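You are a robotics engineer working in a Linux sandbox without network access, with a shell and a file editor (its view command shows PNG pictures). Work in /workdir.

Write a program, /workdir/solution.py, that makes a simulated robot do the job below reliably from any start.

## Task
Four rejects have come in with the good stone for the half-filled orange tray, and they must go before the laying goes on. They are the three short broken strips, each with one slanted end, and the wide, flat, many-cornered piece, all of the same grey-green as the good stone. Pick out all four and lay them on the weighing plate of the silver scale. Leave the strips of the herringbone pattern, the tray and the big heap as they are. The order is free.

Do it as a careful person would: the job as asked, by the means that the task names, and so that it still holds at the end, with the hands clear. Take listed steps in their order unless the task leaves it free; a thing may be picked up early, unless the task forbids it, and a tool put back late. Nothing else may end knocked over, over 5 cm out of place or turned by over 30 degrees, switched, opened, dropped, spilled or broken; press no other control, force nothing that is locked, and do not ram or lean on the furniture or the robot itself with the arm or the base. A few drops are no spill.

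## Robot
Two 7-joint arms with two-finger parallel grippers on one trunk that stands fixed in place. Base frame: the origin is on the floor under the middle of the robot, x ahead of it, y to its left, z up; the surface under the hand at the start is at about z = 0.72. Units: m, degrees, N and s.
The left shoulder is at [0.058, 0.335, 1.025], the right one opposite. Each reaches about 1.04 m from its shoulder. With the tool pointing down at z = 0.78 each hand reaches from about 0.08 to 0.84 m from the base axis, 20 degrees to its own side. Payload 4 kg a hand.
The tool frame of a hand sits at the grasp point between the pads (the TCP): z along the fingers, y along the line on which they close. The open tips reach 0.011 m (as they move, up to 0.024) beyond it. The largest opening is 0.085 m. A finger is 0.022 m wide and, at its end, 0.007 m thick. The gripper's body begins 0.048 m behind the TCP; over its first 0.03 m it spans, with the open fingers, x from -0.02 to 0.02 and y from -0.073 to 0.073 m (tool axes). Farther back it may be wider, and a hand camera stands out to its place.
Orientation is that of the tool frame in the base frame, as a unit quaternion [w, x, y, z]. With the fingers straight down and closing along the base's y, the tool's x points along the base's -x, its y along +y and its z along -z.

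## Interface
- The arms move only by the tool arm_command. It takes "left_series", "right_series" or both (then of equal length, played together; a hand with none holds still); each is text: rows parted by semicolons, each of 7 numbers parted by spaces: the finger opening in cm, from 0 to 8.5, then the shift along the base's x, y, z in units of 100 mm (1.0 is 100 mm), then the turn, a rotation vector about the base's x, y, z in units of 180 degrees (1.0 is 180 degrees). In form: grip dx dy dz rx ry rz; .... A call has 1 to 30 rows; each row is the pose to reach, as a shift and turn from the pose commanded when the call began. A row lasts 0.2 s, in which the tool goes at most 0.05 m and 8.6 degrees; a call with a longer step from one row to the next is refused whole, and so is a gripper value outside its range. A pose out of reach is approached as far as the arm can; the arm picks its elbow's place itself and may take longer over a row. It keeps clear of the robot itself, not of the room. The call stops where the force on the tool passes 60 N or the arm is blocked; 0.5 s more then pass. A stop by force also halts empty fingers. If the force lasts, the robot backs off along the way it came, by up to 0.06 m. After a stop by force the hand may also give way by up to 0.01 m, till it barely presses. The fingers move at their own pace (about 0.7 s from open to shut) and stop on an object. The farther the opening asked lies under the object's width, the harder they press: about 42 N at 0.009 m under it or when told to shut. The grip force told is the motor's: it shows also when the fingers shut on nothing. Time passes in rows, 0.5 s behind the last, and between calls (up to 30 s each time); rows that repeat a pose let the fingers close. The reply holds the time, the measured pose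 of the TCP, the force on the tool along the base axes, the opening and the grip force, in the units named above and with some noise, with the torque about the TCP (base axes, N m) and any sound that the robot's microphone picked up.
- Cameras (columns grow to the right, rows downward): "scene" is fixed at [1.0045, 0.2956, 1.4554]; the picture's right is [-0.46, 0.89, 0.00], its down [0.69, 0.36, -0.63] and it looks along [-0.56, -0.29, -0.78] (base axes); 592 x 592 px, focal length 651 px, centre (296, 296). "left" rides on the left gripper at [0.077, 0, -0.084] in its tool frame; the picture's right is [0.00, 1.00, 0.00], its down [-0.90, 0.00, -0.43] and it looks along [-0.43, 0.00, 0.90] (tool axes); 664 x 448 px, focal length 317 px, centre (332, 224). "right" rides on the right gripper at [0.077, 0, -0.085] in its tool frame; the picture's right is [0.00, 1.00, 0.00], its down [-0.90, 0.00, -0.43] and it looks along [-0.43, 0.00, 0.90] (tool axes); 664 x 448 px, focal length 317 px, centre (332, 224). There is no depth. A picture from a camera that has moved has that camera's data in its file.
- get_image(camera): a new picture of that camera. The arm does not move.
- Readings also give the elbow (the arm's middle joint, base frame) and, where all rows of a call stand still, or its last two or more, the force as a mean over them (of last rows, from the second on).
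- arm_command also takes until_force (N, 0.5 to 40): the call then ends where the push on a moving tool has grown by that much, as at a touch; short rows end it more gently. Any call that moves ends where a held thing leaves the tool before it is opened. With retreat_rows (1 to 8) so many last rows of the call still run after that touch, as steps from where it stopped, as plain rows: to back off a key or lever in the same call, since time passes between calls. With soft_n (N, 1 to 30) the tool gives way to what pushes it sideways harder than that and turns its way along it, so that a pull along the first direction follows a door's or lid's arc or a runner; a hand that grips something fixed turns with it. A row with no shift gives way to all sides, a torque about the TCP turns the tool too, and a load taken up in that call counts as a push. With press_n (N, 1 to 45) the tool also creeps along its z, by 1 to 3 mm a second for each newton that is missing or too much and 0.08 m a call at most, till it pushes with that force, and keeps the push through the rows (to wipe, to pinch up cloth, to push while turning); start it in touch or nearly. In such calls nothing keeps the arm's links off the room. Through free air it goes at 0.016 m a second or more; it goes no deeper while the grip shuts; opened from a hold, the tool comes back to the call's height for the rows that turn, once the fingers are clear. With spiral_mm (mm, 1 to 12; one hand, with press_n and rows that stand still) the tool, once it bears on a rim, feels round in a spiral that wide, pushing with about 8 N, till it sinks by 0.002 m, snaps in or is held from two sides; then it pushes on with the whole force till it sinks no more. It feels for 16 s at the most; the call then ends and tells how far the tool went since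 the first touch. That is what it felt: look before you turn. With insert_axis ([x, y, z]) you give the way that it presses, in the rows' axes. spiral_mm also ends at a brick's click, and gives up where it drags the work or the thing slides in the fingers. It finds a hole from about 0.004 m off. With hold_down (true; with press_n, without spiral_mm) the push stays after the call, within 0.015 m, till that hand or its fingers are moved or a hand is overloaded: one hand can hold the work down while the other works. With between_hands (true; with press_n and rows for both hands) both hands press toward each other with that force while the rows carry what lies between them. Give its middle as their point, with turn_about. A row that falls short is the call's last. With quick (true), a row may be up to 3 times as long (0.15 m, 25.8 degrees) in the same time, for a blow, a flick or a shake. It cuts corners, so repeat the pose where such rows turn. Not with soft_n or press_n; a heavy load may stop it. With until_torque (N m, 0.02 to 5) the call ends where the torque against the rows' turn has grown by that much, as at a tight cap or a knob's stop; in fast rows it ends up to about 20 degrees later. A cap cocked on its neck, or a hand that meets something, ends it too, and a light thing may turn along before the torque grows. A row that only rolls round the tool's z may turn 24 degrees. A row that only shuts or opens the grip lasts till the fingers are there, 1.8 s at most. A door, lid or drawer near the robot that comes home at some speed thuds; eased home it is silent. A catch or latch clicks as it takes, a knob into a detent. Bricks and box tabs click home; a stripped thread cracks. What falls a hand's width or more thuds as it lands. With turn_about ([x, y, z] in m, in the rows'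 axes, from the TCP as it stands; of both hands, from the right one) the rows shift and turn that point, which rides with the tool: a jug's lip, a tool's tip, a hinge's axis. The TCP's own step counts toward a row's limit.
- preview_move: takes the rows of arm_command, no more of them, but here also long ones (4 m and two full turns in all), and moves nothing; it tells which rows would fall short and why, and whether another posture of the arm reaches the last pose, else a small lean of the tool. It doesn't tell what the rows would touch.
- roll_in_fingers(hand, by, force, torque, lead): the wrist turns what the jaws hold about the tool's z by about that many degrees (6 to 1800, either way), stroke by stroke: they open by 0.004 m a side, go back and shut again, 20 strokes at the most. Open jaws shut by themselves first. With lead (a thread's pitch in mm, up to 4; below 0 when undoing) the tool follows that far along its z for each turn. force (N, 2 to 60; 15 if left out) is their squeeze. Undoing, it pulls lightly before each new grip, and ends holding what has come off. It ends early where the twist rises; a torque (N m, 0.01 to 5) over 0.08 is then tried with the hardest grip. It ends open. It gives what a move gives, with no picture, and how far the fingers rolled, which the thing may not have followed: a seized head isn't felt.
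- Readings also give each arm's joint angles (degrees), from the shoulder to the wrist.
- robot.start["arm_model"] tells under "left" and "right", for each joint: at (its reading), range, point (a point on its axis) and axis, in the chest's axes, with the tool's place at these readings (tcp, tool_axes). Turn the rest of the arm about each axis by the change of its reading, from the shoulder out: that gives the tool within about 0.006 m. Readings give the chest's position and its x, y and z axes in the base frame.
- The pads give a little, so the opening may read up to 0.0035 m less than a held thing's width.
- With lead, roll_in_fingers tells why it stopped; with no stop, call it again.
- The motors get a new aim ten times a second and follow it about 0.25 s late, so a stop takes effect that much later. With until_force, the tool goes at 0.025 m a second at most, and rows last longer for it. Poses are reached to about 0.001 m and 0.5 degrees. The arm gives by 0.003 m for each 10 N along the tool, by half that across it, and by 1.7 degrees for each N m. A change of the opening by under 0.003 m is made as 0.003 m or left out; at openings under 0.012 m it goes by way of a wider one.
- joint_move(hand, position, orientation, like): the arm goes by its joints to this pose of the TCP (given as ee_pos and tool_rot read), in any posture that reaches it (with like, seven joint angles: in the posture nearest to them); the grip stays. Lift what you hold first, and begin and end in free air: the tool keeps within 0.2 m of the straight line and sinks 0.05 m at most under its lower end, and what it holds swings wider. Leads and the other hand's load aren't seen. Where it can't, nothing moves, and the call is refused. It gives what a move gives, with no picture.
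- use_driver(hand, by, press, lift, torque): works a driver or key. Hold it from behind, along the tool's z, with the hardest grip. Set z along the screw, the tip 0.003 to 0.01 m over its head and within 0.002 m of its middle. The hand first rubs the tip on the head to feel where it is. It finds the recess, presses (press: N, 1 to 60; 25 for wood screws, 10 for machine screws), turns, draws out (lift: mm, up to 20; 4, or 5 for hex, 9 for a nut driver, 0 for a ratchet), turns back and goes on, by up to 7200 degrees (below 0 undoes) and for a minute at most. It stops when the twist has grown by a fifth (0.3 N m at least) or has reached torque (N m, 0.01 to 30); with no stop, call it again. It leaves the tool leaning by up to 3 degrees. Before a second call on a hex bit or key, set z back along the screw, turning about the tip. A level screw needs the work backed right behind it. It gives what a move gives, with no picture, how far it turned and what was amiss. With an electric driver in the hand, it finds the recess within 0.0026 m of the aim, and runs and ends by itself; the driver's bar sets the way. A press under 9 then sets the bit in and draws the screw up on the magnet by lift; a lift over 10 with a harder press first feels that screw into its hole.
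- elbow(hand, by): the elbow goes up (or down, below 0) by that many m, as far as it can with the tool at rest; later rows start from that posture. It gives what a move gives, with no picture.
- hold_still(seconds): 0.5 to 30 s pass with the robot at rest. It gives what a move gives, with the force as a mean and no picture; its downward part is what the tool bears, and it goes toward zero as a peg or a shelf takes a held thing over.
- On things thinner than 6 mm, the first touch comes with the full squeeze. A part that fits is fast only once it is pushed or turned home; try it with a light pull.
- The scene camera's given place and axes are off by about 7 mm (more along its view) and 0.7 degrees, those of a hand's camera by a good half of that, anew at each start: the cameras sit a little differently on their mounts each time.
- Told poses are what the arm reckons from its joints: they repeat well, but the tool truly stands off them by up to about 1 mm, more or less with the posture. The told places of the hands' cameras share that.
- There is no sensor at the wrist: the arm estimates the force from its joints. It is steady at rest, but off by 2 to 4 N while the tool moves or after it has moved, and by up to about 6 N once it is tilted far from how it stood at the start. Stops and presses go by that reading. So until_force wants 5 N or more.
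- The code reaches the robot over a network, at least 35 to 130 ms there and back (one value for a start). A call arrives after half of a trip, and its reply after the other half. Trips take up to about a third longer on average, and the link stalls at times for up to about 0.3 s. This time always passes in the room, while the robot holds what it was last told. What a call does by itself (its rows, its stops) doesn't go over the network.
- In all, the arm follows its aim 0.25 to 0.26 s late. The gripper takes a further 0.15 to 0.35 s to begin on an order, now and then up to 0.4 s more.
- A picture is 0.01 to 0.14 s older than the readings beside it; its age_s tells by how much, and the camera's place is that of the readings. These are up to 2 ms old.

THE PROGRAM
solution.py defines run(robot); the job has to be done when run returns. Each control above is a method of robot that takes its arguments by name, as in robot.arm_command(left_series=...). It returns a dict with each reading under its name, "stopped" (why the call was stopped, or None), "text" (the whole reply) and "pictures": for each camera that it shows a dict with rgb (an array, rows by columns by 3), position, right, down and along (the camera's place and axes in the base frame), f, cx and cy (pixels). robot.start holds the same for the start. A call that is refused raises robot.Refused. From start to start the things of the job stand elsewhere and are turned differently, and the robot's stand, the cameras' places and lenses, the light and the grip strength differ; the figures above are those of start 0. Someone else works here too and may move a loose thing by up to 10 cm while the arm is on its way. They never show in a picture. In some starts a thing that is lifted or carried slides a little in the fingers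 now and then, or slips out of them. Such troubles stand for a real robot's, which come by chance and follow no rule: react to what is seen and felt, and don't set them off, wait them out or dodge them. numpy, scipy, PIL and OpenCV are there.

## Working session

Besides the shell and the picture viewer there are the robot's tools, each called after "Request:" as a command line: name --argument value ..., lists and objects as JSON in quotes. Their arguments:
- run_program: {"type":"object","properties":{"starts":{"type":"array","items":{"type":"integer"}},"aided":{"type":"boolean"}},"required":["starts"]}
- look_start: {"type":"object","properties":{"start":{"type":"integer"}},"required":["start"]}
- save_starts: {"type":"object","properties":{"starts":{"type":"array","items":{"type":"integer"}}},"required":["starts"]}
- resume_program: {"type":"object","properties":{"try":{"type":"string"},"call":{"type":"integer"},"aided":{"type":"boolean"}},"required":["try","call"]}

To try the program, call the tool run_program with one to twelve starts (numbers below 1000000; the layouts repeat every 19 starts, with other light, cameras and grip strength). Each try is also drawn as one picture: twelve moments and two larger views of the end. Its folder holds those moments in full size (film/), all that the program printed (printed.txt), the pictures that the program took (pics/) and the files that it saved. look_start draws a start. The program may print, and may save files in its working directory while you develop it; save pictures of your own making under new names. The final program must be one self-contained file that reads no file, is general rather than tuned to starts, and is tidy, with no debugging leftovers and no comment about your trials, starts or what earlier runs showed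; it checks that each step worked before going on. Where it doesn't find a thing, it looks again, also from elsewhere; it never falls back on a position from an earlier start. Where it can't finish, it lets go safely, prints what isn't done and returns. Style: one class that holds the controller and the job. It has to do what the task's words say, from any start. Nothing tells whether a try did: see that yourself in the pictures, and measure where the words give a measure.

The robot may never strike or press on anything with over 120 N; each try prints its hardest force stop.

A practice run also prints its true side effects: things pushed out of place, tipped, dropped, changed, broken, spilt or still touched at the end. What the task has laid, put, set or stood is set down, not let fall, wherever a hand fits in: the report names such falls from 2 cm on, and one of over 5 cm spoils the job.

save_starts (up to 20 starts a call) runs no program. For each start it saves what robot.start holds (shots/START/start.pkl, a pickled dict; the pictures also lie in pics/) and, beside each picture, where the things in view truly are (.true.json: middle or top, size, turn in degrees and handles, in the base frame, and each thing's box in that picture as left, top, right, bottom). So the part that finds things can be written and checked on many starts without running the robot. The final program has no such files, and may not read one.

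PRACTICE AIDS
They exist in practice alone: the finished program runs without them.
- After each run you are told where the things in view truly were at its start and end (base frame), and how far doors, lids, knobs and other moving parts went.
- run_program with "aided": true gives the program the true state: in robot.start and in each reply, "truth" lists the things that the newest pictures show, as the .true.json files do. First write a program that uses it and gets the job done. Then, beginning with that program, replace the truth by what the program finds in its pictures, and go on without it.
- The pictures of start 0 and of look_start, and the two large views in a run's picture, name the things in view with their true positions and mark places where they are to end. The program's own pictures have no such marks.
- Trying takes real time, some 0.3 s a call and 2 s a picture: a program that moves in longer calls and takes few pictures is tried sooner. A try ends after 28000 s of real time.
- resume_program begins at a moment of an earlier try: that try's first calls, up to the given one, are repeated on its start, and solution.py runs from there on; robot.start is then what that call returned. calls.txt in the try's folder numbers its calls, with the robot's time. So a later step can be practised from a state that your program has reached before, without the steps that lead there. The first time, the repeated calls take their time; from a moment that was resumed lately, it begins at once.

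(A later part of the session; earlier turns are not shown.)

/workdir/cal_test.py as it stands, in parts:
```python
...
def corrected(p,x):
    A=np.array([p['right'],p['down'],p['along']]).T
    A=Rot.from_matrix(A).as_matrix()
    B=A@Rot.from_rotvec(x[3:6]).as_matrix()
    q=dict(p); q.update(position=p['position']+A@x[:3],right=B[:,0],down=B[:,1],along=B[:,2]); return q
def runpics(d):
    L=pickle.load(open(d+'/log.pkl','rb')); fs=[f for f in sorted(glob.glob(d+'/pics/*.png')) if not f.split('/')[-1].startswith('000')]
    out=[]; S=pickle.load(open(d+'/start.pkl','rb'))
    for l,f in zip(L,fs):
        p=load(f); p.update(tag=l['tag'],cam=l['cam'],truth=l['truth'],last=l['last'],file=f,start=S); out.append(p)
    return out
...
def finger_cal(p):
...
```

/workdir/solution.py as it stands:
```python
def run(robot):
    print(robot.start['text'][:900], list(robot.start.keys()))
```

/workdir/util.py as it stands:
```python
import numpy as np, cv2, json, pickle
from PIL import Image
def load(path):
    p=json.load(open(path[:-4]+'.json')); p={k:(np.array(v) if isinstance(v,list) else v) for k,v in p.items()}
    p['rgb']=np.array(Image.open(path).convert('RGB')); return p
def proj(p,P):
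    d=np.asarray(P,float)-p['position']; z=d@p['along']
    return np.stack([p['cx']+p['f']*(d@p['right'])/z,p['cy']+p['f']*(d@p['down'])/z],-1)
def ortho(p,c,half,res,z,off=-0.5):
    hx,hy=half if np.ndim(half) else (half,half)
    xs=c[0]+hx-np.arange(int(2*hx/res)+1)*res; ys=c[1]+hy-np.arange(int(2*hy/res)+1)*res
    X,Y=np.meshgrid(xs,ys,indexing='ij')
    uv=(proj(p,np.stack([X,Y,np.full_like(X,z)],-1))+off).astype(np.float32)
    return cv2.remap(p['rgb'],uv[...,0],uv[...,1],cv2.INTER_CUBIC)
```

```bash
cd /workdir && cat > cal2.py <<'E'
from cal_test import *
MA=Rot.from_euler('xyz',[-25.5,0,90],degrees=True)
def fromtool(p):
    h=p['cam']; q=p['last'][h+'_tool_rot']; R=Rot.from_quat([q[1],q[2],q[3],q[0]]); t=np.array(p['last'][h+'_ee_pos'])
    B=(R*MA).as_matrix(); q=dict(p); q.update(position=t+R.apply([0.077,0,-0.084]),right=B[:,0],down=B[:,1],along=B[:,2]); return q
import cal_test
def tool0(p):
    R=Rot.from_matrix(np.array([p['right'],p['down'],p['along']]).T)*MA.inv()
    return p['position']-R.apply([0.077,0,-0.084]),R,p['last'][p['cam']+'_finger_gap']
cal_test.tool=tool0
def plane(p,uv,z):
    d=((uv[:,0]-p['cx'])/p['f'])[:,None]*p['right']+((uv[:,1]-p['cy'])/p['f'])[:,None]*p['down']+p['along']
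    return (p['position']+d*((z-p['position'][2])/d[:,2])[:,None])[:,:2]
def tracks(ps,x,c):
    half=(0.09,0.15);res=0.0007;z=0.732;W=12;R=8
    qs=[corrected(p,x) for p in ps]
    os_=[cv2.cvtColor(ortho(q,c,half,res,z),cv2.COLOR_RGB2GRAY) for q in qs]
    m=np.zeros((448,664),np.uint8); m[2:270,2:-2]=255; m[260:400,250:414]=255
    vs=[ortho({**q,'rgb':m},c,half,res,z)>250 for q in qs]
    pts=cv2.goodFeaturesToTrack(os_[0],300,0.02,8,mask=cv2.erode(vs[0].astype(np.uint8),np.ones((2*W+1,2*W+1)),borderValue=0))[:,0].astype(int)
    UV=np.full((len(ps),len(pts),2),np.nan)
    for j,(u,v) in enumerate(pts):
        t=os_[0][v-W:v+W+1,u-W:u+W+1]
        for k in range(len(ps)):
            if min(u,v)<W+R or v+W+R>=os_[0].shape[0] or u+W+R>=os_[0].shape[1]: continue
            s=cv2.matchTemplate(os_[k][v-W-R:v+W+R+1,u-W-R:u+W+R+1],t,cv2.TM_CCOEFF_NORMED)
            _,best,_,(a,b)=cv2.minMaxLoc(s)
            if best<0.8 or min(a,b)==0 or max(a,b)==2*R or not vs[k][v+b-R-W:v+b-R+W+1,u+a-R-W:u+a-R+W+1].all(): continue
            da=0.5*(s[b,a-1]-s[b,a+1])/(s[b,a-1]+s[b,a+1]-2*best); db=0.5*(s[b-1,a]-s[b+1,a])/(s[b-1,a]+s[b+1,a]-2*best)
            UV[k,j]=proj(qs[k],[c[0]+half[0]-(v+b+db-R)*res,c[1]+half[1]-(u+a+da-R)*res,z])
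    return UV
if __name__=='__main__':
  for d in sorted(glob.glob('runs/004_*')):
    try: ps=runpics(d)
    except Exception as e: continue
    L=[p for p in ps if p['cam']=='left' and p['tag'] in('survey','hover')][:7]; L=[L[3]]+L[:3]+L[4:]
    pc=[t for t in L[0]['truth'] if 'piece' in t['name']][0]['centre']
    x0=np.r_[finger_cal(ps[0])[0],0,0,0]
    UV=tracks(L,x0,(pc[0]+0.03,pc[1]-0.03)); ok=~np.isnan(UV[...,0])
    print(d,'finger',np.round(x0[:3]*1000,1),ok.sum(1))
    for name,LL in (('cam',L),('tool',[fromtool(p) for p in L])):
        def res(x):
            P=np.array([plane(corrected(p,x),np.nan_to_num(uv),0.732+x[6]) for p,uv in zip(LL,UV)]) if 0 else np.array([plane(corrected(p,x[:6]),np.nan_to_num(uv),0.732) for p,uv in zip(LL,UV)])
            M=(P*ok[...,None]).sum(0)/np.maximum(1,ok.sum(0))[:,None]
            return (P-M)*1000
        s=least_squares(lambda x:np.r_[res(x)[ok].ravel(),(x-x0)/np.r_[[0.005]*3,[0.01]*3]],x0,loss='cauchy',f_scale=0.5,x_scale=0.005)
        r=res(s.x); r0=res(x0)
        print('  ',name,np.round(s.x[:3]*1000,1),np.round(np.degrees(s.x[3:]),2),'fit',np.round(np.abs(r[ok]).mean(),2),'finger only',np.round(np.abs(r0[ok]).mean(),2),[np.round(np.median(r0[k][ok[k]],0),1).tolist() for k in range(len(L)) if ok[k].any()])
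E
time python3 cal2.py
```

```text
runs/004_start1 finger [ 2.1 -2.3 -9.8] [273 129 119 218 187  94 154]
   cam [ 2.6 -1.8 -9.5] [ 0.24 -0.1   0.3 ] fit 0.49 finger only 0.63 [[0.4, -0.4], [0.2, 1.1], [-1.1, -1.1], [-0.4, -0.0], [-0.3, 0.2], [1.3, 0.3], [0.4, 0.3]]
   tool [ 2.5 -3.4 -9.6] [-0.2  -0.09  0.21] fit 0.39 finger only 0.51 [[0.2, -0.4], [0.6, -0.4], [-0.3, 0.4], [-0.7, -0.1], [0.2, 0.2], [0.3, 0.5], [0.1, 0.4]]
runs/004_start11 finger [4.2 0.5 4.9] [275 114  97 216 177  73 100]
   cam [5.  0.4 4.2] [-0.12 -0.24  0.1 ] fit 0.3 finger only 0.44 [[0.3, -0.0], [0.4, 0.7], [-0.3, -0.6], [-0.1, -0.1], [0.2, -0.1], [-0.6, 0.2], [-0.5, 0.3]]
   tool [ 3.9 -1.8  3.4] [-0.64  0.05  0.02] fit 0.46 finger only 0.54 [[0.0, 0.5], [0.1, -0.5], [0.6, 1.2], [0.1, -1.0], [-0.1, -0.2], [-0.4, 0.2], [-0.6, 0.5]]
runs/004_start14 finger [-0.2  1.7  1.4] [272 116 105 204 183  69 102]
   cam [0.5 1.5 1.2] [ 0.05 -0.35  0.65] fit 0.32 finger only 0.85 [[1.1, -0.6], [0.9, 0.6], [-1.1, 0.1], [-1.2, -0.6], [-0.2, -0.3], [1.0, 1.5], [-0.2, 1.4]]
   tool [1.1 1.6 1.1] [-0.01 -0.59  0.52] fit 0.36 finger only 0.9 [[1.4, -0.6], [1.0, -0.6], [-1.2, 0.2], [-0.9, -0.5], [-0.2, 0.1], [0.4, 1.5], [-0.9, 1.5]]
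runs/004_start17 finger [-4.5  2.3  0. ] [274 110  95 212 175  84 118]
   cam [-3.3  1.9 -1. ] [ 0.05 -0.41 -0.04] fit 0.42 finger only 0.66 [[0.2, -0.1], [-0.1, -0.7], [-0.8, -0.9], [-0.1, -0.7], [0.3, 0.6], [0.1, 1.1], [-0.2, 1.0]]
   tool [-3.5  1.6  0.4] [-0.01 -0.48 -0.12] fit 0.42 finger only 0.7 [[0.2, -0.9], [0.0, -1.1], [-0.1, -0.1], [0.2, -0.3], [-0.1, 0.5], [-0.1, 1.2], [-0.4, 1.5]]
runs/004_start4 finger [ 0.1  2.4 -5.1] [276 114 112 224 201  91 147]
   cam [-0.2  1.6 -5. ] [-0.12  0.21  0.02] fit 0.37 finger only 0.49 [[-0.5, 0.0], [-0.2, 0.1], [0.1, 0.2], [-0.3, 0.3], [0.2, -0.1], [0.7, -0.1], [0.6, -0.3]]
   tool [-0.7  0.8 -5.3] [-0.24  0.36  0.12] fit 0.43 finger only 0.6 [[-0.4, 0.2], [-0.1, 0.2], [0.1, 0.6], [-0.6, -0.4], [-0.2, -0.1], [0.7, 0.1], [1.5, -0.5]]
runs/004_start7 finger [2.6 0.3 0.5] [276 131 121 221 203  87 157]
   cam [ 3.6  0.1 -1.9] [ 0.23 -0.31 -0.08] fit 0.35 finger only 0.83 [[0.1, 0.1], [-0.9, 0.4], [-0.8, -1.5], [-0.1, -1.5], [1.3, 0.8], [-0.1, 1.8], [-0.3, 0.9]]
   tool [ 3.1  0.7 -1.4] [ 0.34 -0.18 -0.41] fit 0.43 finger only 0.87 [[-0.2, 0.4], [-1.3, -0.4], [-1.4, -1.5], [1.1, -1.0], [0.8, 0.7], [-0.4, 1.4], [-0.1, 0.5]]
runs/004_start9 finger [-2.3 -1.2  3.9] [274 120 109 204 174  67  89]
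   cam [-2.2  0.3  2.5] [0.96 0.3  0.34] fit 0.43 finger only 1.21 [[-0.0, 0.4], [-1.4, 1.5], [-1.9, -1.0], [-1.0, -1.5], [1.4, 0.2], [2.9, 0.5], [2.6, -0.2]]
   tool [-2.3  0.3  3.2] [0.93 0.27 0.36] fit 0.46 finger only 1.08 [[0.0, 0.4], [-1.4, 0.5], [-1.9, -0.7], [-1.1, -1.1], [1.1, 0.1], [3.0, 0.6], [2.6, -0.0]]
real	0m9.083s
user	0m9.114s
sys	0m0.358s
```

```bash
cd /workdir && cat > col_test.py <<'E'
from util import *
rows=[]
for n in range(19):
    S=pickle.load(open(f'shots/{n}/start.pkl','rb')); T=json.load(open(f'shots/{n}/pics/000_scene.true.json'))
    T=T if isinstance(T,list) else T['things']
    pan=[t for t in T if t['name']=='bench scale pan'][0]['top']
    out=[]
    for c in ('scene','left','right'):
        p={k:(np.array(v) if isinstance(v,list) else v) for k,v in S['pictures'][c].items()}
        a=cv2.GaussianBlur(p['rgb'].astype(np.float32),(0,0),1)+4
        g=(a[...,1]-a[...,0])/(a[...,1]+a[...,0])
        def at(P,r):
            u,v=proj(p,P).astype(int)
            if not(r<=u<a.shape[1]-r and r<=v<a.shape[0]-r): return '   -  '
            return '%6.3f'%np.median(g[v-r:v+r+1,u-r:u+r+1])
        if c=='scene': out.append(' '.join([at([pan[0],pan[1]+0.2,0.72],15),at(pan,15),at([pan[0]+0.29,pan[1]+0.1,0.732],15)]))
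        else: out.append('%6.3f'%np.median(g[:260,150:500]))
    print(n,' | '.join(out),S['left_joint angles'],S['right_joint angles'][-1])
E
python3 col_test.py; python3 - <<'E'
import sys; sys.path.insert(0,'/workdir')
import os; os.chdir('/workdir')
from cal_test import *
o=[]
for d in ['runs/004_start1','runs/004_start9','runs/004_start14','runs/004_start17','runs/004_start4','runs/004_start7','runs/004_start11','runs/003_start2']:
    ps=runpics(d); p=[p for p in ps if p['tag']=='over' and p['cam']=='left'][-2]
    a=cv2.GaussianBlur(p['rgb'].astype(np.float32),(0,0),1)+4
    g=(a[...,1]-a[...,0])/(a[...,1]+a[...,0]); g-=np.median(g[:270])
    v=cv2.applyColorMap(np.clip(128+g*800,0,255).astype(np.uint8),cv2.COLORMAP_JET)[...,::-1]
    o.append(np.hstack([p['rgb'][:400,90:570],v[:400,90:570]]))
Image.fromarray(np.vstack([np.hstack(o[i:i+2]) for i in range(0,8,2)])).save('view/a.png')
E
```

```text
0 -0.013 -0.004  0.078 | -0.000 | -0.020 [-17.6, 38.4, -45.7, 77.4, 27.4, 75.4, 151.4] 143.8
1  0.025  0.040  0.130 | -0.021 | -0.013 [-24.0, 40.6, -50.4, 87.2, 32.9, 67.7, 147.6] 142.2
2 -0.052 -0.019  0.075 | -0.059 | -0.032 [-7.5, 33.0, -44.8, 81.7, 23.4, 74.8, 141.2] 141.6
3 -0.014 -0.000  0.090 | -0.015 | -0.003 [34.9, 47.3, 68.9, 88.3, -45.1, 75.9, -140.8] 142.8
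4 -0.018 -0.039  0.076 | -0.024 | -0.018 [-27.4, 39.5, -49.8, 88.7, 32.0, 66.9, 151.2] 144.2
5 -0.024  0.005  0.063 | -0.030 | -0.022 [-6.8, 48.6, -43.8, 69.2, 32.7, 74.4, 144.3] 148.3
6 -0.023 -0.000  0.049 | -0.028 | -0.024 [-15.2, 43.2, -46.1, 79.3, 31.5, 70.7, 146.6] 142.9
7 -0.052 -0.037  0.057 | -0.045 | -0.051 [-21.1, 35.7, -45.4, 79.2, 25.4, 75.5, 154.7] 141.8
8  0.002  0.001  0.110 | -0.053 | -0.023 [-16.3, 25.6, -40.9, 91.7, 17.6, 69.2, 151.9] 144.0
9 -0.052 -0.061  0.061 | -0.024 | -0.031 [-29.1, 28.6, -59.8, 90.1, 25.2, 76.0, 146.2] 140.1
10 -0.040 -0.041  0.080 | -0.061 |  0.011 [-8.4, 31.9, -43.9, 83.0, 22.4, 74.0, 142.7] 141.2
11 -0.019  0.002  0.097 | -0.035 | -0.007 [-6.9, 35.6, -44.6, 84.9, 25.8, 70.1, 138.7] 139.7
12 -0.012 -0.011  0.105 | -0.001 | -0.007 [0.6, 29.8, -28.6, 85.0, 14.8, 68.9, 148.7] 144.3
13 -0.044 -0.030  0.081 | -0.032 | -0.029 [2.8, 27.3, -26.3, 78.0, 12.0, 77.3, 150.8] 144.5
14 -0.046 -0.039  0.044 | -0.015 | -0.030 [-19.6, 41.7, -47.9, 82.1, 31.6, 70.3, 147.9] 140.6
15 -0.043 -0.005  0.051 | -0.031 | -0.030 [-12.3, 26.3, -39.9, 86.2, 17.2, 73.7, 150.4] 141.0
16 -0.007 -0.013  0.107 | -0.016 | -0.012 [-7.8, 35.9, -45.3, 86.1, 26.5, 69.1, 138.4] 134.0
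17 -0.027 -0.009  0.086 | -0.010 |  0.017 [-25.3, 44.1, -55.6, 85.0, 37.5, 70.7, 144.9] 141.7
18 -0.038 -0.027  0.071 | -0.019 | -0.029 [-6.9, 32.8, -41.7, 84.9, 22.4, 70.7, 142.3] 141.4
```

View /workdir/view/a.png

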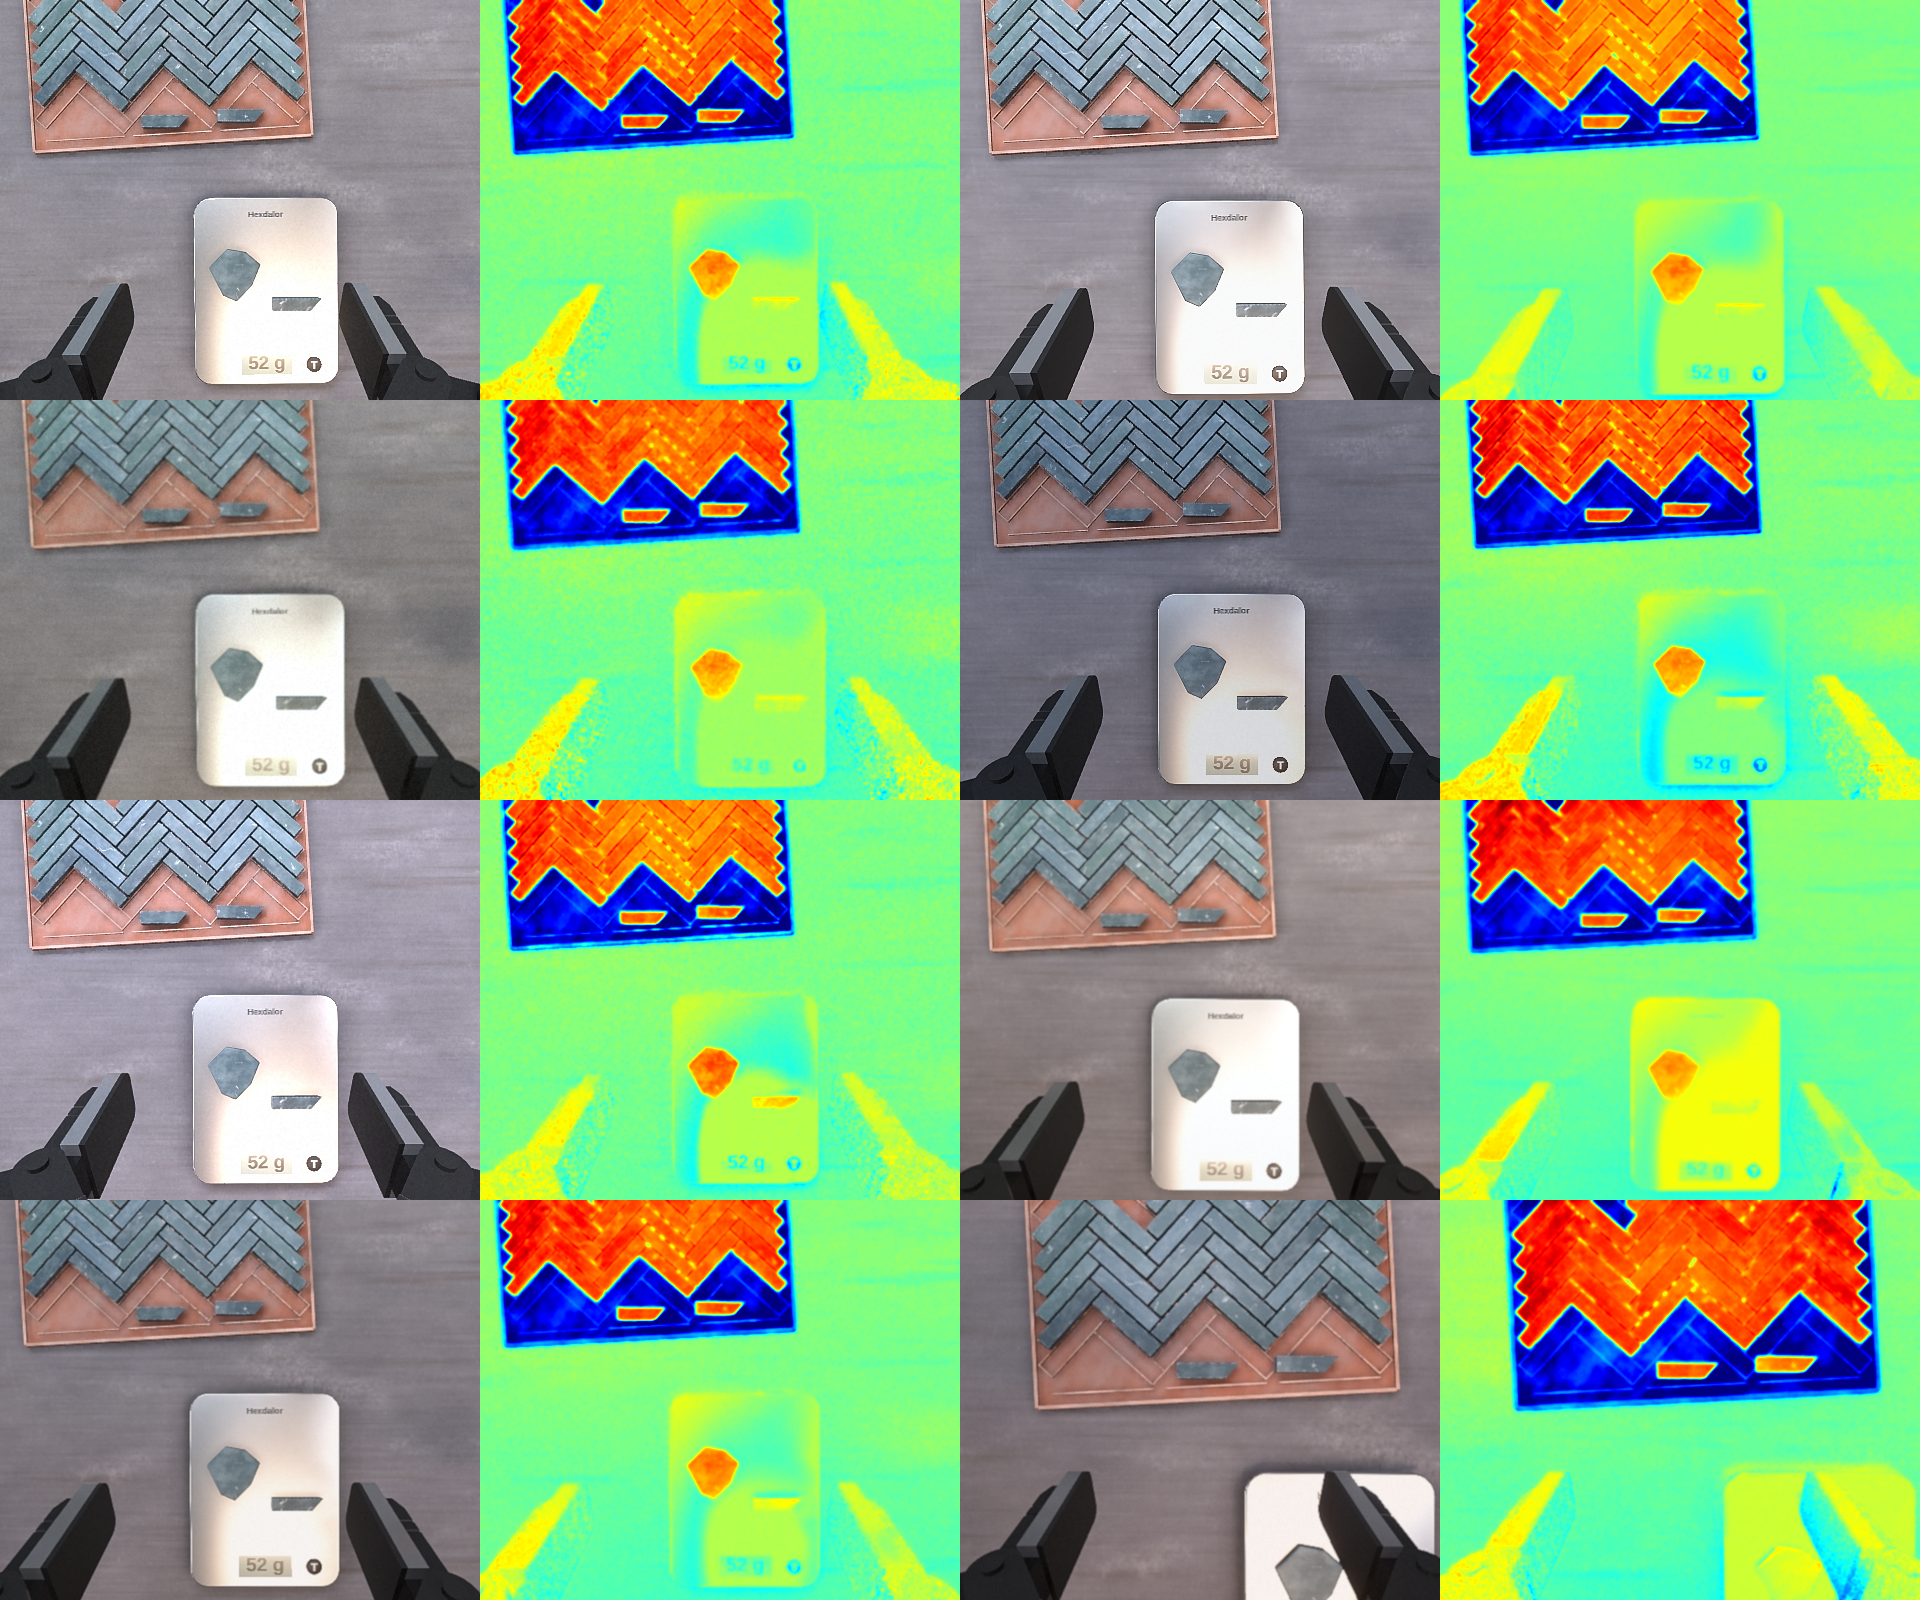

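```bash
cd /workdir && cat > motion.py <<'E'
import cv2
import numpy as np
from scipy.spatial.transform import Rotation

SIDE = {"left": 1, "right": -1}
SHOULDER = np.array([0.058, 0.335, 1.025])
WRIST_BACK = 0.3095
ARM_REACH = 0.731
YAW_RANGE = (25, 285)
REST_PLACE = np.array([0.45, 0.35, 0.98])
REST_JOINTS = [-25, 28, -45, 88, 20, 70, 70]
DOWN = Rotation.from_quat([0, 1, 0, 0])
CAMERA_PLACE = np.array([0.077, 0, -0.0845])
CAMERA_LEAN = 25.5
WIDE_OPEN = 0.085
PAD_HALF = 0.011
FINGER = 0.007
TABLE = 0.72
PLATE = TABLE + 0.018
THICKNESS = 0.008
BITE = 0.005
TOUCH_FORCE = 6
UP = np.array([0.0, 0.0, 1.0])


class RejectPicker:
    def __init__(self, robot):
        self.robot = robot
        self.readings = robot.start
        self.opening = dict.fromkeys(SIDE, WIDE_OPEN)
        self.hand = "left"

    @staticmethod
    def turned(points, degrees):
        c, s = np.cos(np.radians(degrees)), np.sin(np.radians(degrees))
        return np.asarray(points) @ np.array([[c, s], [-s, c]])

    @staticmethod
    def rotation(attitude):
        """Tool orientation for (yaw, lean along the pads, lean across them)."""
        return Rotation.from_euler("ZXY", np.asarray(attitude, float)[..., [0, 2, 1]], degrees=True) * DOWN

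    @staticmethod
    def tip_length(opening):
        """How far the fingertips stand beyond the TCP; they advance on an arc as they close."""
        return np.sqrt(0.057 ** 2 - (opening / 2 - 0.005) ** 2) - 0.0329 + 0.01 * opening

    def tip_corner(self, attitude, opening, outward=0.0):
        """Offset from the TCP to the lowest corner of the pads, or of the fingers' backs."""
        attitude = np.asarray(attitude, float)
        local = np.stack([-PAD_HALF * np.sign(attitude[..., 1]), -(opening / 2 + outward) * np.sign(attitude[..., 2]),
                          np.full(attitude.shape[:-1], self.tip_length(opening))], -1)
        return self.rotation(attitude).apply(local)

    def bite_point(self, attitude, width):
        """Offset from the TCP to the middle of the patches where the pads meet a flat stone."""
        attitude = np.asarray(attitude, float)
        along = -0.008 * np.clip(attitude[..., 1] / 15, -1, 1)
        local = np.stack([along, 0 * along, 0 * along + self.tip_length(width) - 0.0025], -1)
        return self.rotation(attitude).apply(local)

    def within_reach(self, hand, position, attitude):
        wrist = position - self.rotation(attitude).apply([0, 0, WRIST_BACK])
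        return np.linalg.norm(wrist - SHOULDER * [1, SIDE[hand], 1], axis=-1) < ARM_REACH

    @property
    def position(self):
        return np.array(self.readings[self.hand + "_ee_pos"])

    @property
    def orientation(self):
        return Rotation.from_quat(np.roll(self.readings[self.hand + "_tool_rot"], -1))

    @property
    def attitude(self):
        yaw, across, along = (self.orientation * DOWN.inv()).as_euler("ZXY", degrees=True)
        side = SIDE[self.hand]
        return np.array([side * ((side * yaw + 25) % 360 - 25), along, across])

    @property
    def gap(self):
        return self.readings[self.hand + "_finger_gap"]

    def play(self, position, attitude, step, **guard):
        """Go in a straight line from the measured pose; returns why the move was stopped, if it was."""
        while True:
            shift, start = position - self.position, self.attitude
            count = int(max(np.linalg.norm(shift) / step, np.abs(attitude - start).sum() / 7.5)) + 1
            shares = np.minimum(np.arange(1, count + (1 if guard else 2)) / count, 1)[:30, None]
            turns = self.rotation(start + shares * (attitude - start)) * self.orientation.inv()
            rows = np.column_stack([np.full(len(shares), 100 * self.opening[self.hand]),
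                                    10 * shares * shift, turns.as_rotvec() / np.pi])
            series = "; ".join(" ".join(f"{value:.5f}" for value in row) for row in rows)
            self.readings = self.robot.arm_command(**{self.hand + "_series": series}, **guard)
            if self.readings["stopped"] or count <= 30:
                return self.readings["stopped"]
            if np.linalg.norm(self.position - position + (1 - shares[-1]) * shift) > 0.02:
                return "the arm fell short"

    def move(self, position, attitude=None, opening=None, step=0.04, tolerance=0.004):
        attitude = self.attitude if attitude is None else np.asarray(attitude, float)
        if opening is not None:
            self.opening[self.hand] = min(opening, WIDE_OPEN)
        for _ in range(3):
            stop = self.play(position, attitude, step)
            if stop:
                raise RuntimeError(stop)
            miss = np.linalg.norm(self.position - position)
            if miss < tolerance:
                break
        if miss > max(tolerance, 0.002) or np.abs(self.attitude - attitude).max() > 2:
            raise RuntimeError("the arm does not reach the pose")

    def feel_down(self, position, attitude):
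        """Lower the tool gently towards a pose; tells whether it met something on the way."""
        stop = self.play(position, attitude, 0.001, until_force=TOUCH_FORCE)
        if stop and "force" not in stop:
            raise RuntimeError(stop)
        return bool(stop)

    def rest(self):
        side = SIDE[self.hand]
        if self.position[2] < 0.85:
            self.play(self.position + (0.85 - self.position[2]) * UP, self.attitude, 0.02)
        self.readings = self.robot.joint_move(
            hand=self.hand, position=(REST_PLACE * [1, side, 1]).tolist(), like=REST_JOINTS,
            orientation=np.roll(self.rotation([90 * side, 0, 0]).as_quat(), 1).tolist())

    def use(self, hand):
        if hand != self.hand:
            self.rest()
            self.hand = hand

    def pinches(self, outline):
        """Ways to pinch a convex outline as (cost, closing direction, point, width), best first."""
        centre = self.centroid(outline)
        ring = self.trace(outline - centre, 0.0005)[0]
        stations = np.arange(-25, 26) * 0.001
        found = []
        for direction in range(180):
            across, along = self.turned(ring, -direction).T
            near = np.abs(along - stations[:, None]) < 0.0005
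            high, low = np.where(near, across, -1).max(1), np.where(near, across, 1).min(1)
            options = []
            for k in range(11, len(stations) - 11):
                top, bottom = high[k - 11:k + 12].max(), low[k - 11:k + 12].min()
                slack = np.minimum(top - high[k - 5:k + 6] + low[k - 5:k + 6] - bottom, 0.008).mean()
                point = centre + self.turned([(top + bottom) / 2, stations[k]], direction)
                options.append((slack / 0.0006 + (stations[k] / 0.01) ** 2, direction, point, top - bottom))
            found.append(min(options, key=lambda option: option[0]))
        return sorted((option for option in found if option[3] < WIDE_OPEN - 0.012), key=lambda option: option[0])

    @staticmethod
    def centroid(outline):
        moments = cv2.moments(np.float32(outline * 1000))
        return np.array([moments["m10"], moments["m01"]]) / moments["m00"] / 1000

    @staticmethod
    def trace(outline, spacing):
        """Points along an outline, with the direction (radians) and number of the side each lies on."""
        points, directions, sides = [], [], []
        for number, (a, b) in enumerate(zip(outline, np.roll(outline, -1, 0))):
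            count = max(1, round(np.linalg.norm(b - a) / spacing))
            points += [a + (b - a) * (k + 0.5) / count for k in range(count)]
            directions += [np.arctan2(*(b - a)[::-1])] * count
            sides += [number] * count
        return np.array(points), np.array(directions), np.array(sides)

    def plan_grasp(self, stone):
        leans = np.stack(np.meshgrid(np.arange(-30, 37.0), np.arange(-14, 15.0)), -1).reshape(-1, 2)
        best = {"cost": np.inf}
        for flaw, direction, point, width in self.pinches(stone["outline"]):
            if flaw > best["cost"]:
                break
            effort = flaw + (leans[:, 0] / 25) ** 2 + (np.radians(leans[:, 1]) * max(width, 0.014) / 0.0012) ** 2
            target = np.append(point, stone["top"])
            for hand, side in SIDE.items():
                for yaw in direction - 90 + 180 * np.arange(-2, 3):
                    if not YAW_RANGE[0] <= side * yaw <= YAW_RANGE[1]:
                        continue
                    attitudes = np.column_stack([np.full(len(leans), yaw), leans])
                    reached = (self.within_reach(hand, target - self.bite_point(attitudes, width), attitudes)
                               & self.within_reach(hand, target - self.tip_corner(attitudes, 0, 0.004), attitudes))
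                    costs = np.where(reached, effort + 0.2 * (hand != self.hand) + abs(side * yaw - 135) / 1000, np.inf)
                    if costs.min() < best["cost"]:
                        best = dict(cost=costs.min(), hand=hand, attitude=attitudes[costs.argmin()], point=point, width=width)
        if best["cost"] == np.inf:
            raise RuntimeError("the stone lies out of reach")
        return best

    def hover(self, stone, grasp):
        self.use(grasp["hand"])
        attitude = grasp["attitude"]
        place = np.append(grasp["point"], stone["top"]) - self.bite_point(attitude, grasp["width"])
        self.move(place - self.rotation(attitude).apply([0, 0, 0.05]), attitude, WIDE_OPEN)

    def measure_top(self, stone, grasp):
        """Height of the stone's top in the arm's own reckoning, felt with the shut fingertips."""
        attitude = grasp["attitude"]
        place = np.append(grasp["point"], stone["top"]) - self.tip_corner(attitude, 0, 0.004)
        self.move(place + 0.03 * UP, attitude, 0)
        self.move(place + 0.011 * UP, attitude, step=0.01, tolerance=0.0015)
        if not self.feel_down(place - 0.009 * UP, attitude):
            raise RuntimeError("there is no stone under the fingers")
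        top = (self.position + self.tip_corner(self.attitude, 0, FINGER))[2]
        self.move(self.position + 0.012 * UP, attitude, step=0.006, tolerance=0.01)
        return top

    def pick(self, stone, grasp):
        attitude, width = grasp["attitude"], grasp["width"]
        top = self.measure_top(stone, grasp)
        place = np.append(grasp["point"], 0) - self.bite_point(attitude, width)
        place[2] = top - BITE - self.tip_corner(attitude, width, FINGER / 2)[2]
        self.note('top', round(top, 4), 'expected', stone['top'])
        self.move(place + 0.016 * UP, attitude, width + 0.009 + 0.15 * width)
        self.move(place + 0.008 * UP, attitude, step=0.004, tolerance=0.0007)
        if self.feel_down(place, attitude):
            raise RuntimeError("a finger met something beside the stone")
        self.note('down', np.round((self.position - place) * 1000, 1), self.readings[self.hand + '_force'])
        self.move(self.position, attitude, 0)
        self.note('shut', np.round((self.position - place) * 1000, 1), self.readings[self.hand + '_force'], self.gap)
        if abs(self.gap - width) > 0.005:
            raise RuntimeError("the fingers did not close on the stone")
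        return place, top
E
cat > setup_tail.py <<'E'

import pickle
PIECE = np.array([(31.4,9.6),(28.4,-11.4),(15,-27.8),(-11,-17.8),(-28,-0.2),(-22.4,14.2),(10.4,30.4)])/1000
STRIP = np.array([(7,28.5),(-7,28.5),(-7,-16.5),(7,-28.5)])/1000
class Dev(RejectPicker):
    def __init__(s,robot):
        super().__init__(robot); s.log=[]; s.f=open('notes.txt','w'); pickle.dump(robot.start,open('start.pkl','wb'))
    def note(s,*a): print(*a,file=s.f,flush=True)
    def snap(s,tag,**kw):
        r=s.robot.get_image(camera=s.hand)
        s.log.append(dict(tag=tag,cam=s.hand,truth=r['truth'],last={k:v for k,v in s.readings.items() if k not in('pictures','truth')},**kw))
        pickle.dump(s.log,open('log.pkl','wb')); return r['truth']
    def view(s,cam,tag):
        att=[180*SIDE[s.hand],CAMERA_LEAN,0]
        s.move(np.array(cam)-s.rotation(att).apply(CAMERA_PLACE),att,WIDE_OPEN); return s.snap(tag)
    def stone(s,t):
        sh=PIECE if 'piece' in t['name'] else STRIP
        return dict(outline=s.turned(sh,t['yaw']+90)+t['centre'][:2],top=t['centre'][2]+0.004,centre=np.array(t['centre']))
    def shift(s,t,xy,turn,floor):
        st=s.stone(t); g=s.plan_grasp(st); s.note('==',t,g)
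        s.hover(st,g); s.snap('hover',target=t)
        place,top=s.pick(st,g); att=g['attitude'].copy()
        p=place.copy(); p[2]+=0.758-(top-0.008); s.move(p,att,step=0.008)
        for k in (turn,turn-180,turn+180,turn/2,0):
            a=att+[k,0,0]; q=np.r_[np.array(xy)+s.turned(place[:2]-st['centre'][:2],k),p[2]]
            if 25<=a[0]*SIDE[s.hand]<=285 and s.within_reach(s.hand,q,a): break
        else: a=att; q=p
        s.move(q,a,step=0.025); s.snap('carry')
        hit=s.feel_down(q-UP*(0.758-0.712),a) if floor<0.73 and 0 else None
        s.move(q-UP*(0.758-floor-0.012),a,step=0.006)
        hit=s.feel_down(q-UP*(0.758-0.712),a); s.note('set',hit,s.position[2]-(q[2]-0.758),s.gap)
        z=s.position.copy()
        s.move(z+0.0015*UP,a,g['width']+0.01,tolerance=0.01); s.move(z+0.04*UP,a,step=0.01,tolerance=0.01)
    def survey(s,c,tag):
        s.use('left'); T={}
        for dx,dy in [(-0.21,-0.09),(-0.21,0.09),(-0.12,0.09),(-0.12,-0.09),(-0.03,-0.09),(-0.03,0.09)]:
            for t in s.view([c[0]+dx,c[1]+dy,0.96],tag):
                if t['name'].startswith('broken'): T[tuple(t['centre'])]=t
        return list(T.values())
def run(robot):
    d=Dev(robot); T=robot.start['truth']
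    pc=np.array([t for t in T if t['name']=='broken stone piece'][0]['centre'][:2]); pan=np.array([t for t in T if t['name']=='bench scale pan'][0]['top'][:2])
    rng=np.random.default_rng(int(abs(robot.start['left_ee_pos'][0])*1e4))
    for h in ('right','left'):
        d.hand=h; d.rest(); d.note(h,d.readings[h+'_joint angles'],d.readings['clock'],d.readings['stopped'])
    d.view([0.40,0.05,1.15],'high'); d.view([0.62,0.05,1.15],'high')
    c=pc+[0,-0.02]
    T=d.survey(c,'survey0')
    spots={'pattern':[(pc+[-0.022,-0.105],0.732),(pc+[-0.015,0.075],0.732),(pc+[-0.045,0.025],0.732),(pc+[0.02,-0.04],0.732)],
           'table':[(pc+[-0.165,0.10],0.72),(pc+[-0.24,0.05],0.72),(pc+[-0.155,-0.03],0.72)],
           'rim':[(pc+[-0.115,0.02],0.73),(pc+[-0.11,-0.07],0.73)],
           'scale':[(pan+[0.085,0.03],0.738),(pan+[-0.01,0.085],0.738),(pan+[0.0,-0.02],0.738)]}
    for rnd in (1,2):
        T.sort(key=lambda t:t['name'])
        for i,t in enumerate(T):
            others=[np.array(u['centre'][:2]) for u in T if u is not t]
            for _ in range(50):
                kind=rng.choice(['pattern','pattern','pattern','table','rim','scale'] if i else ['pattern','table','rim'])
                xy,floor=spots[kind][rng.integers(len(spots[kind]))]; xy=xy+rng.uniform(-0.008,0.008,2)
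                if min(np.linalg.norm(xy-o) for o in others)>0.065: break
            try: d.shift(t,xy,rng.choice([rng.uniform(-90,90),rng.uniform(-90,90),48,-42]),floor); t['centre']=[*xy,0]
            except RuntimeError as e:
                d.note('FAIL',e); print('FAIL',e); d.opening[d.hand]=min(0.085,d.gap+0.01); d.play(d.position+0.003*UP,d.attitude,0.01); d.play(d.position+0.04*UP,d.attitude,0.01)
        T=d.survey(c,'survey%d'%rnd); d.note('after',T)
        d.view([pan[0]-0.04,pan[1],1.05],'over')
    for t in T:
        try: st=d.stone(t); g=d.plan_grasp(st); d.hover(st,g); d.snap('hover',target=t)
        except RuntimeError as e: print('FAIL',e)
    d.rest()
E
cat motion.py setup_tail.py > solution.py && python3 - <<'E'
import time,types,pickle,numpy as np,os
os.chdir('/tmp')
exec(open('/workdir/solution.py').read())
S=pickle.load(open('/workdir/runs/004_start1/start.pkl','rb'))
d=Dev(types.SimpleNamespace(start=S))
for t in S['truth']:
    if t['name'].startswith('broken'):
        t0=time.time(); st=d.stone(t); print(t['centre'],d.plan_grasp(st),time.time()-t0)
print([(round(p[0],2),p[1],round(p[3],4)) for p in d.pinches(PIECE)[:40]])
for a in ([90,20,5],[-90,-20,-5],[135,10,-3]):
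    R=d.rotation(a); pts=np.array([[sx*0.011,sy*y,d.tip_length(0.02)] for sx in(1,-1) for sy in(1,-1) for y in (0.01,0.017)]); P=R.apply(pts); print(P[P[:,2].argmin()],d.tip_corner(a,0.02,0.007))
print([round(d.tip_length(g),4) for g in (0,0.014,0.025,0.05,0.067,0.085)])
E
```

```text
[0.778, 0.158, 0.729] {'cost': np.float64(0.2464618154709688), 'hand': 'left', 'attitude': array([90., 10., -1.]), 'point': array([0.778     , 0.16088235]), 'width': np.float64(0.014000000000000012)} 0.17517447471618652
[0.782, 0.067, 0.728] {'cost': np.float64(1.0581563392387188), 'hand': 'left', 'attitude': array([90., 20., -3.]), 'point': array([0.782     , 0.06988235]), 'width': np.float64(0.014000000000000012)} 0.3383162021636963
[0.788, -0.023, 0.729] {'cost': np.float64(2.2815453867742184), 'hand': 'right', 'attitude': array([-90.,  25.,   5.]), 'point': array([ 0.788     , -0.02011765]), 'width': np.float64(0.014000000000000012)} 0.655426025390625
[0.868, 0.091, 0.736] {'cost': np.float64(1.4158118601353942), 'hand': 'left', 'attitude': array([135.,  27.,   0.]), 'point': array([0.87172677, 0.09336527]), 'width': np.float64(0.049336143782722566)} 0.7050244808197021
[(np.float64(0.25), 45, np.float64(0.0493)), (np.float64(0.45), 44, np.float64(0.0495)), (np.float64(0.52), 46, np.float64(0.0495)), (np.float64(0.95), 47, np.float64(0.0497)), (np.float64(1.08), 43, np.float64(0.0499)), (np.float64(1.15), 159, np.float64(0.0566)), (np.float64(1.21), 158, np.float64(0.0566)), (np.float64(1.37), 48, np.float64(0.05)), (np.float64(1.38), 157, np.float64(0.0567)), (np.float64(1.38), 160, np.float64(0.0568)), (np.float64(1.55), 156, np.float64(0.0567)), (np.float64(1.61), 161, np.float64(0.0569)), (np.float64(1.62), 172, np.float64(0.0574)), (np.float64(1.66), 171, np.float64(0.0574)), (np.float64(1.68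), 170, np.float64(0.0574)), (np.float64(1.68), 169, np.float64(0.0574)), (np.float64(1.7), 42, np.float64(0.0503)), (np.float64(1.71), 155, np.float64(0.0568)), (np.float64(1.76), 162, np.float64(0.057)), (np.float64(1.76), 168, np.float64(0.0574)), (np.float64(1.77), 167, np.float64(0.0574)), (np.float64(1.78), 49, np.float64(0.0503)), (np.float64(1.82), 166, np.float64(0.0574)), (np.float64(1.87), 163, np.float64(0.0572)), (np.float64(1.88), 165, np.float64(0.0573)), (np.float64(1.9), 164, np.float64(0.0572)), (np.float64(1.92), 154, np.float64(0.0568)), (np.float64(1.98), 141, np.float64(0.0555)), (np.float64(2.06), 153, np.float64(0.0568)), (np.float64(2.08), 173, np.float64(0.0577)), (np.float64(2.13), 140, np.float64(0.0556)), (np.float64(2.22), 50, np.float64(0.0506)), (np.float64(2.23), 152, np.float64(0.0568)), (np.float64(2.24), 142, np.float64(0.0557)), (np.float64(2.31), 41, np.float64(0.0507)), (np.float64(2.34), 139, np.float64(0.0557)), (np.float64(2.35), 151, np.float64(0.0568)), (np.float64(2.44), 174, np.float64(0.058)), (np.float64(2.45), 143, np.float64(0.0559)), (np.float64(2.46), 69, np.float64(0.0526))]
[ 0.01463525  0.00210068 -0.02777151] [ 0.01463525  0.00210068 -0.02777151]
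[ 0.01463525  0.00210068 -0.02777151] [ 0.01463525  0.00210068 -0.02777151]
[-0.01575929 -0.00635281 -0.02647917] [-0.01575929 -0.00635281 -0.02647917]
[np.float64(0.0239), np.float64(0.0242), np.float64(0.0239), np.float64(0.021), np.float64(0.0171), np.float64(0.0109)]
```

Request:
run_program --starts '[3,5,10,13]' --aided true

```text
start 3: the program ran to its end; ended at 331 s after 199 calls; force stops 0; side effects: none; picture: runs/007_start3/film.png
truly, at the start (base frame, m): broken stone strip middle [0.728, 0.158, 0.729], turned -90.0 degrees; bench scale pan top [0.548, -0.05, 0.738], turned -90.0 degrees; broken stone strip middle [0.732, 0.068, 0.728], turned -90.0 degrees; broken stone strip middle [0.738, -0.023, 0.729], turned -90.0 degrees; broken stone piece middle [0.818, 0.092, 0.736], turned -90.0 degrees; bench scale tare button middle [0.444, -0.105, 0.739], slid to -0.0 (shut 0.0, open 0.002); laid stone strip middle [0.783, 0.195, 0.728], turned -42.0 degrees; bench scale middle [0.53, -0.05, 0.729], turned -90.0 degrees; laid stone strip middle [0.807, 0.197, 0.728], turned -42.0 degrees; laid stone strip middle [0.774, 0.142, 0.728], turned 48.0 degrees; laid stone strip middle [0.831, 0.198, 0.728], turned -42.0 degrees; laid stone strip middle [0.798, 0.143, 0.728], turned 48.0 degrees; laid stone strip middle [0.855, 0.199, 0.728], turned -42.0 degrees; laid stone strip middle [0.822, 0.145, 0.728], turned 48.0 degrees; laid stone strip middle [0.789, 0.09, 0.728], turned -42.0 degrees; chipped stone strip middle [0.878, 0.2, 0.728], turned -42.0 degrees
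truly, at the end (base frame, m): broken stone strip middle [0.629, -0.019, 0.742], turned -120.0 degrees; bench scale pan top [0.548, -0.05, 0.738], turned -90.0 degrees; broken stone strip middle [0.734, 0.066, 0.728], turned -90.0 degrees; broken stone strip middle [0.58, 0.137, 0.724], turned -41.0 degrees; broken stone piece middle [0.657, 0.195, 0.724], turned -72.0 degrees; bench scale tare button middle [0.444, -0.105, 0.739], slid to -0.0 (shut 0.0, open 0.002); bench scale middle [0.53, -0.05, 0.729], turned -90.0 degrees; laid stone strip middle [0.783, 0.195, 0.728], turned -42.0 degrees
truly, parts that move: bench scale tare button slides from 0 (shut) to 2 (open) mm: -0 at the start, -0 to -0 on the way, -0 at the end
FAIL stopped in row 5 (left hand): the held thing left the tool; the commanded pose is now the measured one

start 5: the program ran to its end; ended at 332 s after 193 calls; force stops 0; side effects: none; picture: runs/007_start5/film.png
truly, at the start (base frame, m): broken stone strip middle [0.728, 0.108, 0.729], turned -90.0 degrees; bench scale pan top [0.548, -0.1, 0.738], turned -90.0 degrees; broken stone strip middle [0.732, 0.018, 0.728], turned -90.0 degrees; broken stone strip middle [0.738, -0.073, 0.729], turned -90.0 degrees; broken stone piece middle [0.818, 0.042, 0.736], turned -90.0 degrees; laid stone strip middle [0.783, 0.145, 0.728], turned -42.0 degrees; laid stone strip middle [0.774, 0.092, 0.728], turned 48.0 degrees; laid stone strip middle [0.807, 0.147, 0.728], turned -42.0 degrees; laid stone strip middle [0.798, 0.093, 0.728], turned 48.0 degrees; laid stone strip middle [0.831, 0.148, 0.728], turned -42.0 degrees; laid stone strip middle [0.822, 0.095, 0.728], turned 48.0 degrees; bench scale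 tare button middle [0.444, -0.155, 0.739], slid to -0.0 (shut 0.0, open 0.002); laid stone strip middle [0.789, 0.04, 0.728], turned -42.0 degrees; laid stone strip middle [0.855, 0.149, 0.728], turned -42.0 degrees; laid stone strip middle [0.813, 0.042, 0.728], turned -42.0 degrees; laid stone strip middle [0.846, 0.096, 0.728], turned 48.0 degrees
truly, at the end (base frame, m): broken stone strip middle [0.652, -0.068, 0.724], turned -116.0 degrees; bench scale pan top [0.548, -0.1, 0.738], turned -90.0 degrees; broken stone strip middle [0.713, -0.034, 0.73], turned -29.0 degrees; broken stone strip middle [0.661, 0.148, 0.724], turned 131.0 degrees; broken stone piece middle [0.573, 0.098, 0.724], turned -84.0 degrees; bench scale tare button middle [0.444, -0.155, 0.739], slid to -0.0 (shut 0.0, open 0.002); bench scale middle [0.53, -0.1, 0.729], turned -90.0 degrees
truly, parts that move: bench scale tare button slides from 0 (shut) to 2 (open) mm: -0 at the start, -0 to -0 on the way, -0 at the end
FAIL the arm does not reach the pose

start 10: the program ran to its end; ended at 334 s after 196 calls; force stops 0; side effects: none; picture: runs/007_start10/film.png
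truly, at the start (base frame, m): broken stone strip middle [0.728, 0.108, 0.729], turned -90.0 degrees; bench scale pan top [0.548, -0.1, 0.738], turned -90.0 degrees; broken stone strip middle [0.732, 0.017, 0.728], turned -90.0 degrees; broken stone strip middle [0.738, -0.073, 0.729], turned -90.0 degrees; broken stone piece middle [0.818, 0.041, 0.736], turned -90.0 degrees; bench scale tare button middle [0.444, -0.155, 0.739], slid to -0.0 (shut 0.0, open 0.002); bench scale middle [0.53, -0.1, 0.729], turned -90.0 degrees; laid stone strip middle [0.785, -0.118, 0.728], turned 48.0 degrees; laid stone strip middle [0.794, -0.065, 0.728], turned -42.0 degrees; laid stone strip middle [0.809, -0.117, 0.728], turned 48.0 degrees; laid stone strip middle [0.78, -0.013, 0.728], turned 48.0 degrees; laid stone strip middle [0.783, 0.145, 0.728], turned -42.0 degrees; laid stone strip middle [0.774, 0.092, 0.728], turned 48.0 degrees; laid stone strip middle [0.818, -0.064, 0.728], turned -42.0 degrees; laid stone strip middle [0.832, -0.116, 0.728], turned 48.0 degrees; laid stone strip middle [0.803, -0.012, 0.728], turned 48.0 degrees
truly, at the end (base frame, m): broken stone strip middle [0.729, 0.107, 0.729], turned -90.0 degrees; bench scale pan top [0.548, -0.1, 0.738], turned -90.0 degrees; broken stone strip middle [0.732, 0.017, 0.728], turned -90.0 degrees; broken stone strip middle [0.525, 0.004, 0.727], turned -171.0 degrees; broken stone piece middle [0.656, 0.015, 0.724], turned 15.0 degrees; bench scale tare button middle [0.444, -0.155, 0.739], slid to -0.0 (shut 0.0, open 0.002); bench scale middle [0.53, -0.1, 0.729], turned -90.0 degrees
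truly, parts that move: bench scale tare button slides from 0 (shut) to 2 (open) mm: -0 at the start, -0 to -0 on the way, -0 at the end
FAIL a finger met something beside the stone

start 13: the program ran to its end; ended at 312 s after 197 calls; force stops 0; side effects: none; picture: runs/007_start13/film.png
truly, at the start (base frame, m): broken stone strip middle [0.728, 0.108, 0.729], turned -90.0 degrees; bench scale pan top [0.548, -0.1, 0.738], turned -90.0 degrees; broken stone strip middle [0.732, 0.017, 0.728], turned -90.0 degrees; broken stone strip middle [0.738, -0.073, 0.729], turned -90.0 degrees; broken stone piece middle [0.818, 0.041, 0.736], turned -90.0 degrees; bench scale middle [0.53, -0.1, 0.729], turned -90.0 degrees; bench scale tare button middle [0.444, -0.155, 0.739], slid to -0.0 (shut 0.0, open 0.002); laid stone strip middle [0.785, -0.118, 0.728], turned 48.0 degrees; laid stone strip middle [0.809, -0.117, 0.728], turned 48.0 degrees; laid stone strip middle [0.794, -0.065, 0.728], turned -42.0 degrees; laid stone strip middle [0.832, -0.116, 0.728], turned 48.0 degrees; laid stone strip middle [0.818, -0.064, 0.728], turned -42.0 degrees; laid stone strip middle [0.78, -0.013, 0.728], turned 48.0 degrees; laid stone strip middle [0.856, -0.114, 0.728], turned 48.0 degrees; laid stone strip middle [0.842, -0.062, 0.728], turned -42.0 degrees; laid stone strip middle [0.803, -0.012, 0.728], turned 48.0 degrees
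truly, at the end (base frame, m): broken stone strip middle [0.654, 0.135, 0.724], turned -42.0 degrees; bench scale pan top [0.548, -0.1, 0.738], turned -90.0 degrees; broken stone strip middle [0.732, 0.017, 0.728], turned -90.0 degrees; broken stone strip middle [0.54, 0.003, 0.727], turned -172.0 degrees; broken stone piece middle [0.801, 0.128, 0.736], turned -42.0 degrees; bench scale tare button middle [0.444, -0.155, 0.739], slid to -0.0 (shut 0.0, open 0.002); bench scale middle [0.53, -0.1, 0.729], turned -90.0 degrees
truly, parts that move: bench scale tare button slides from 0 (shut) to 2 (open) mm: -0 at the start, -0 to -0 on the way, -0 at the end
FAIL a finger met something beside the stone
```

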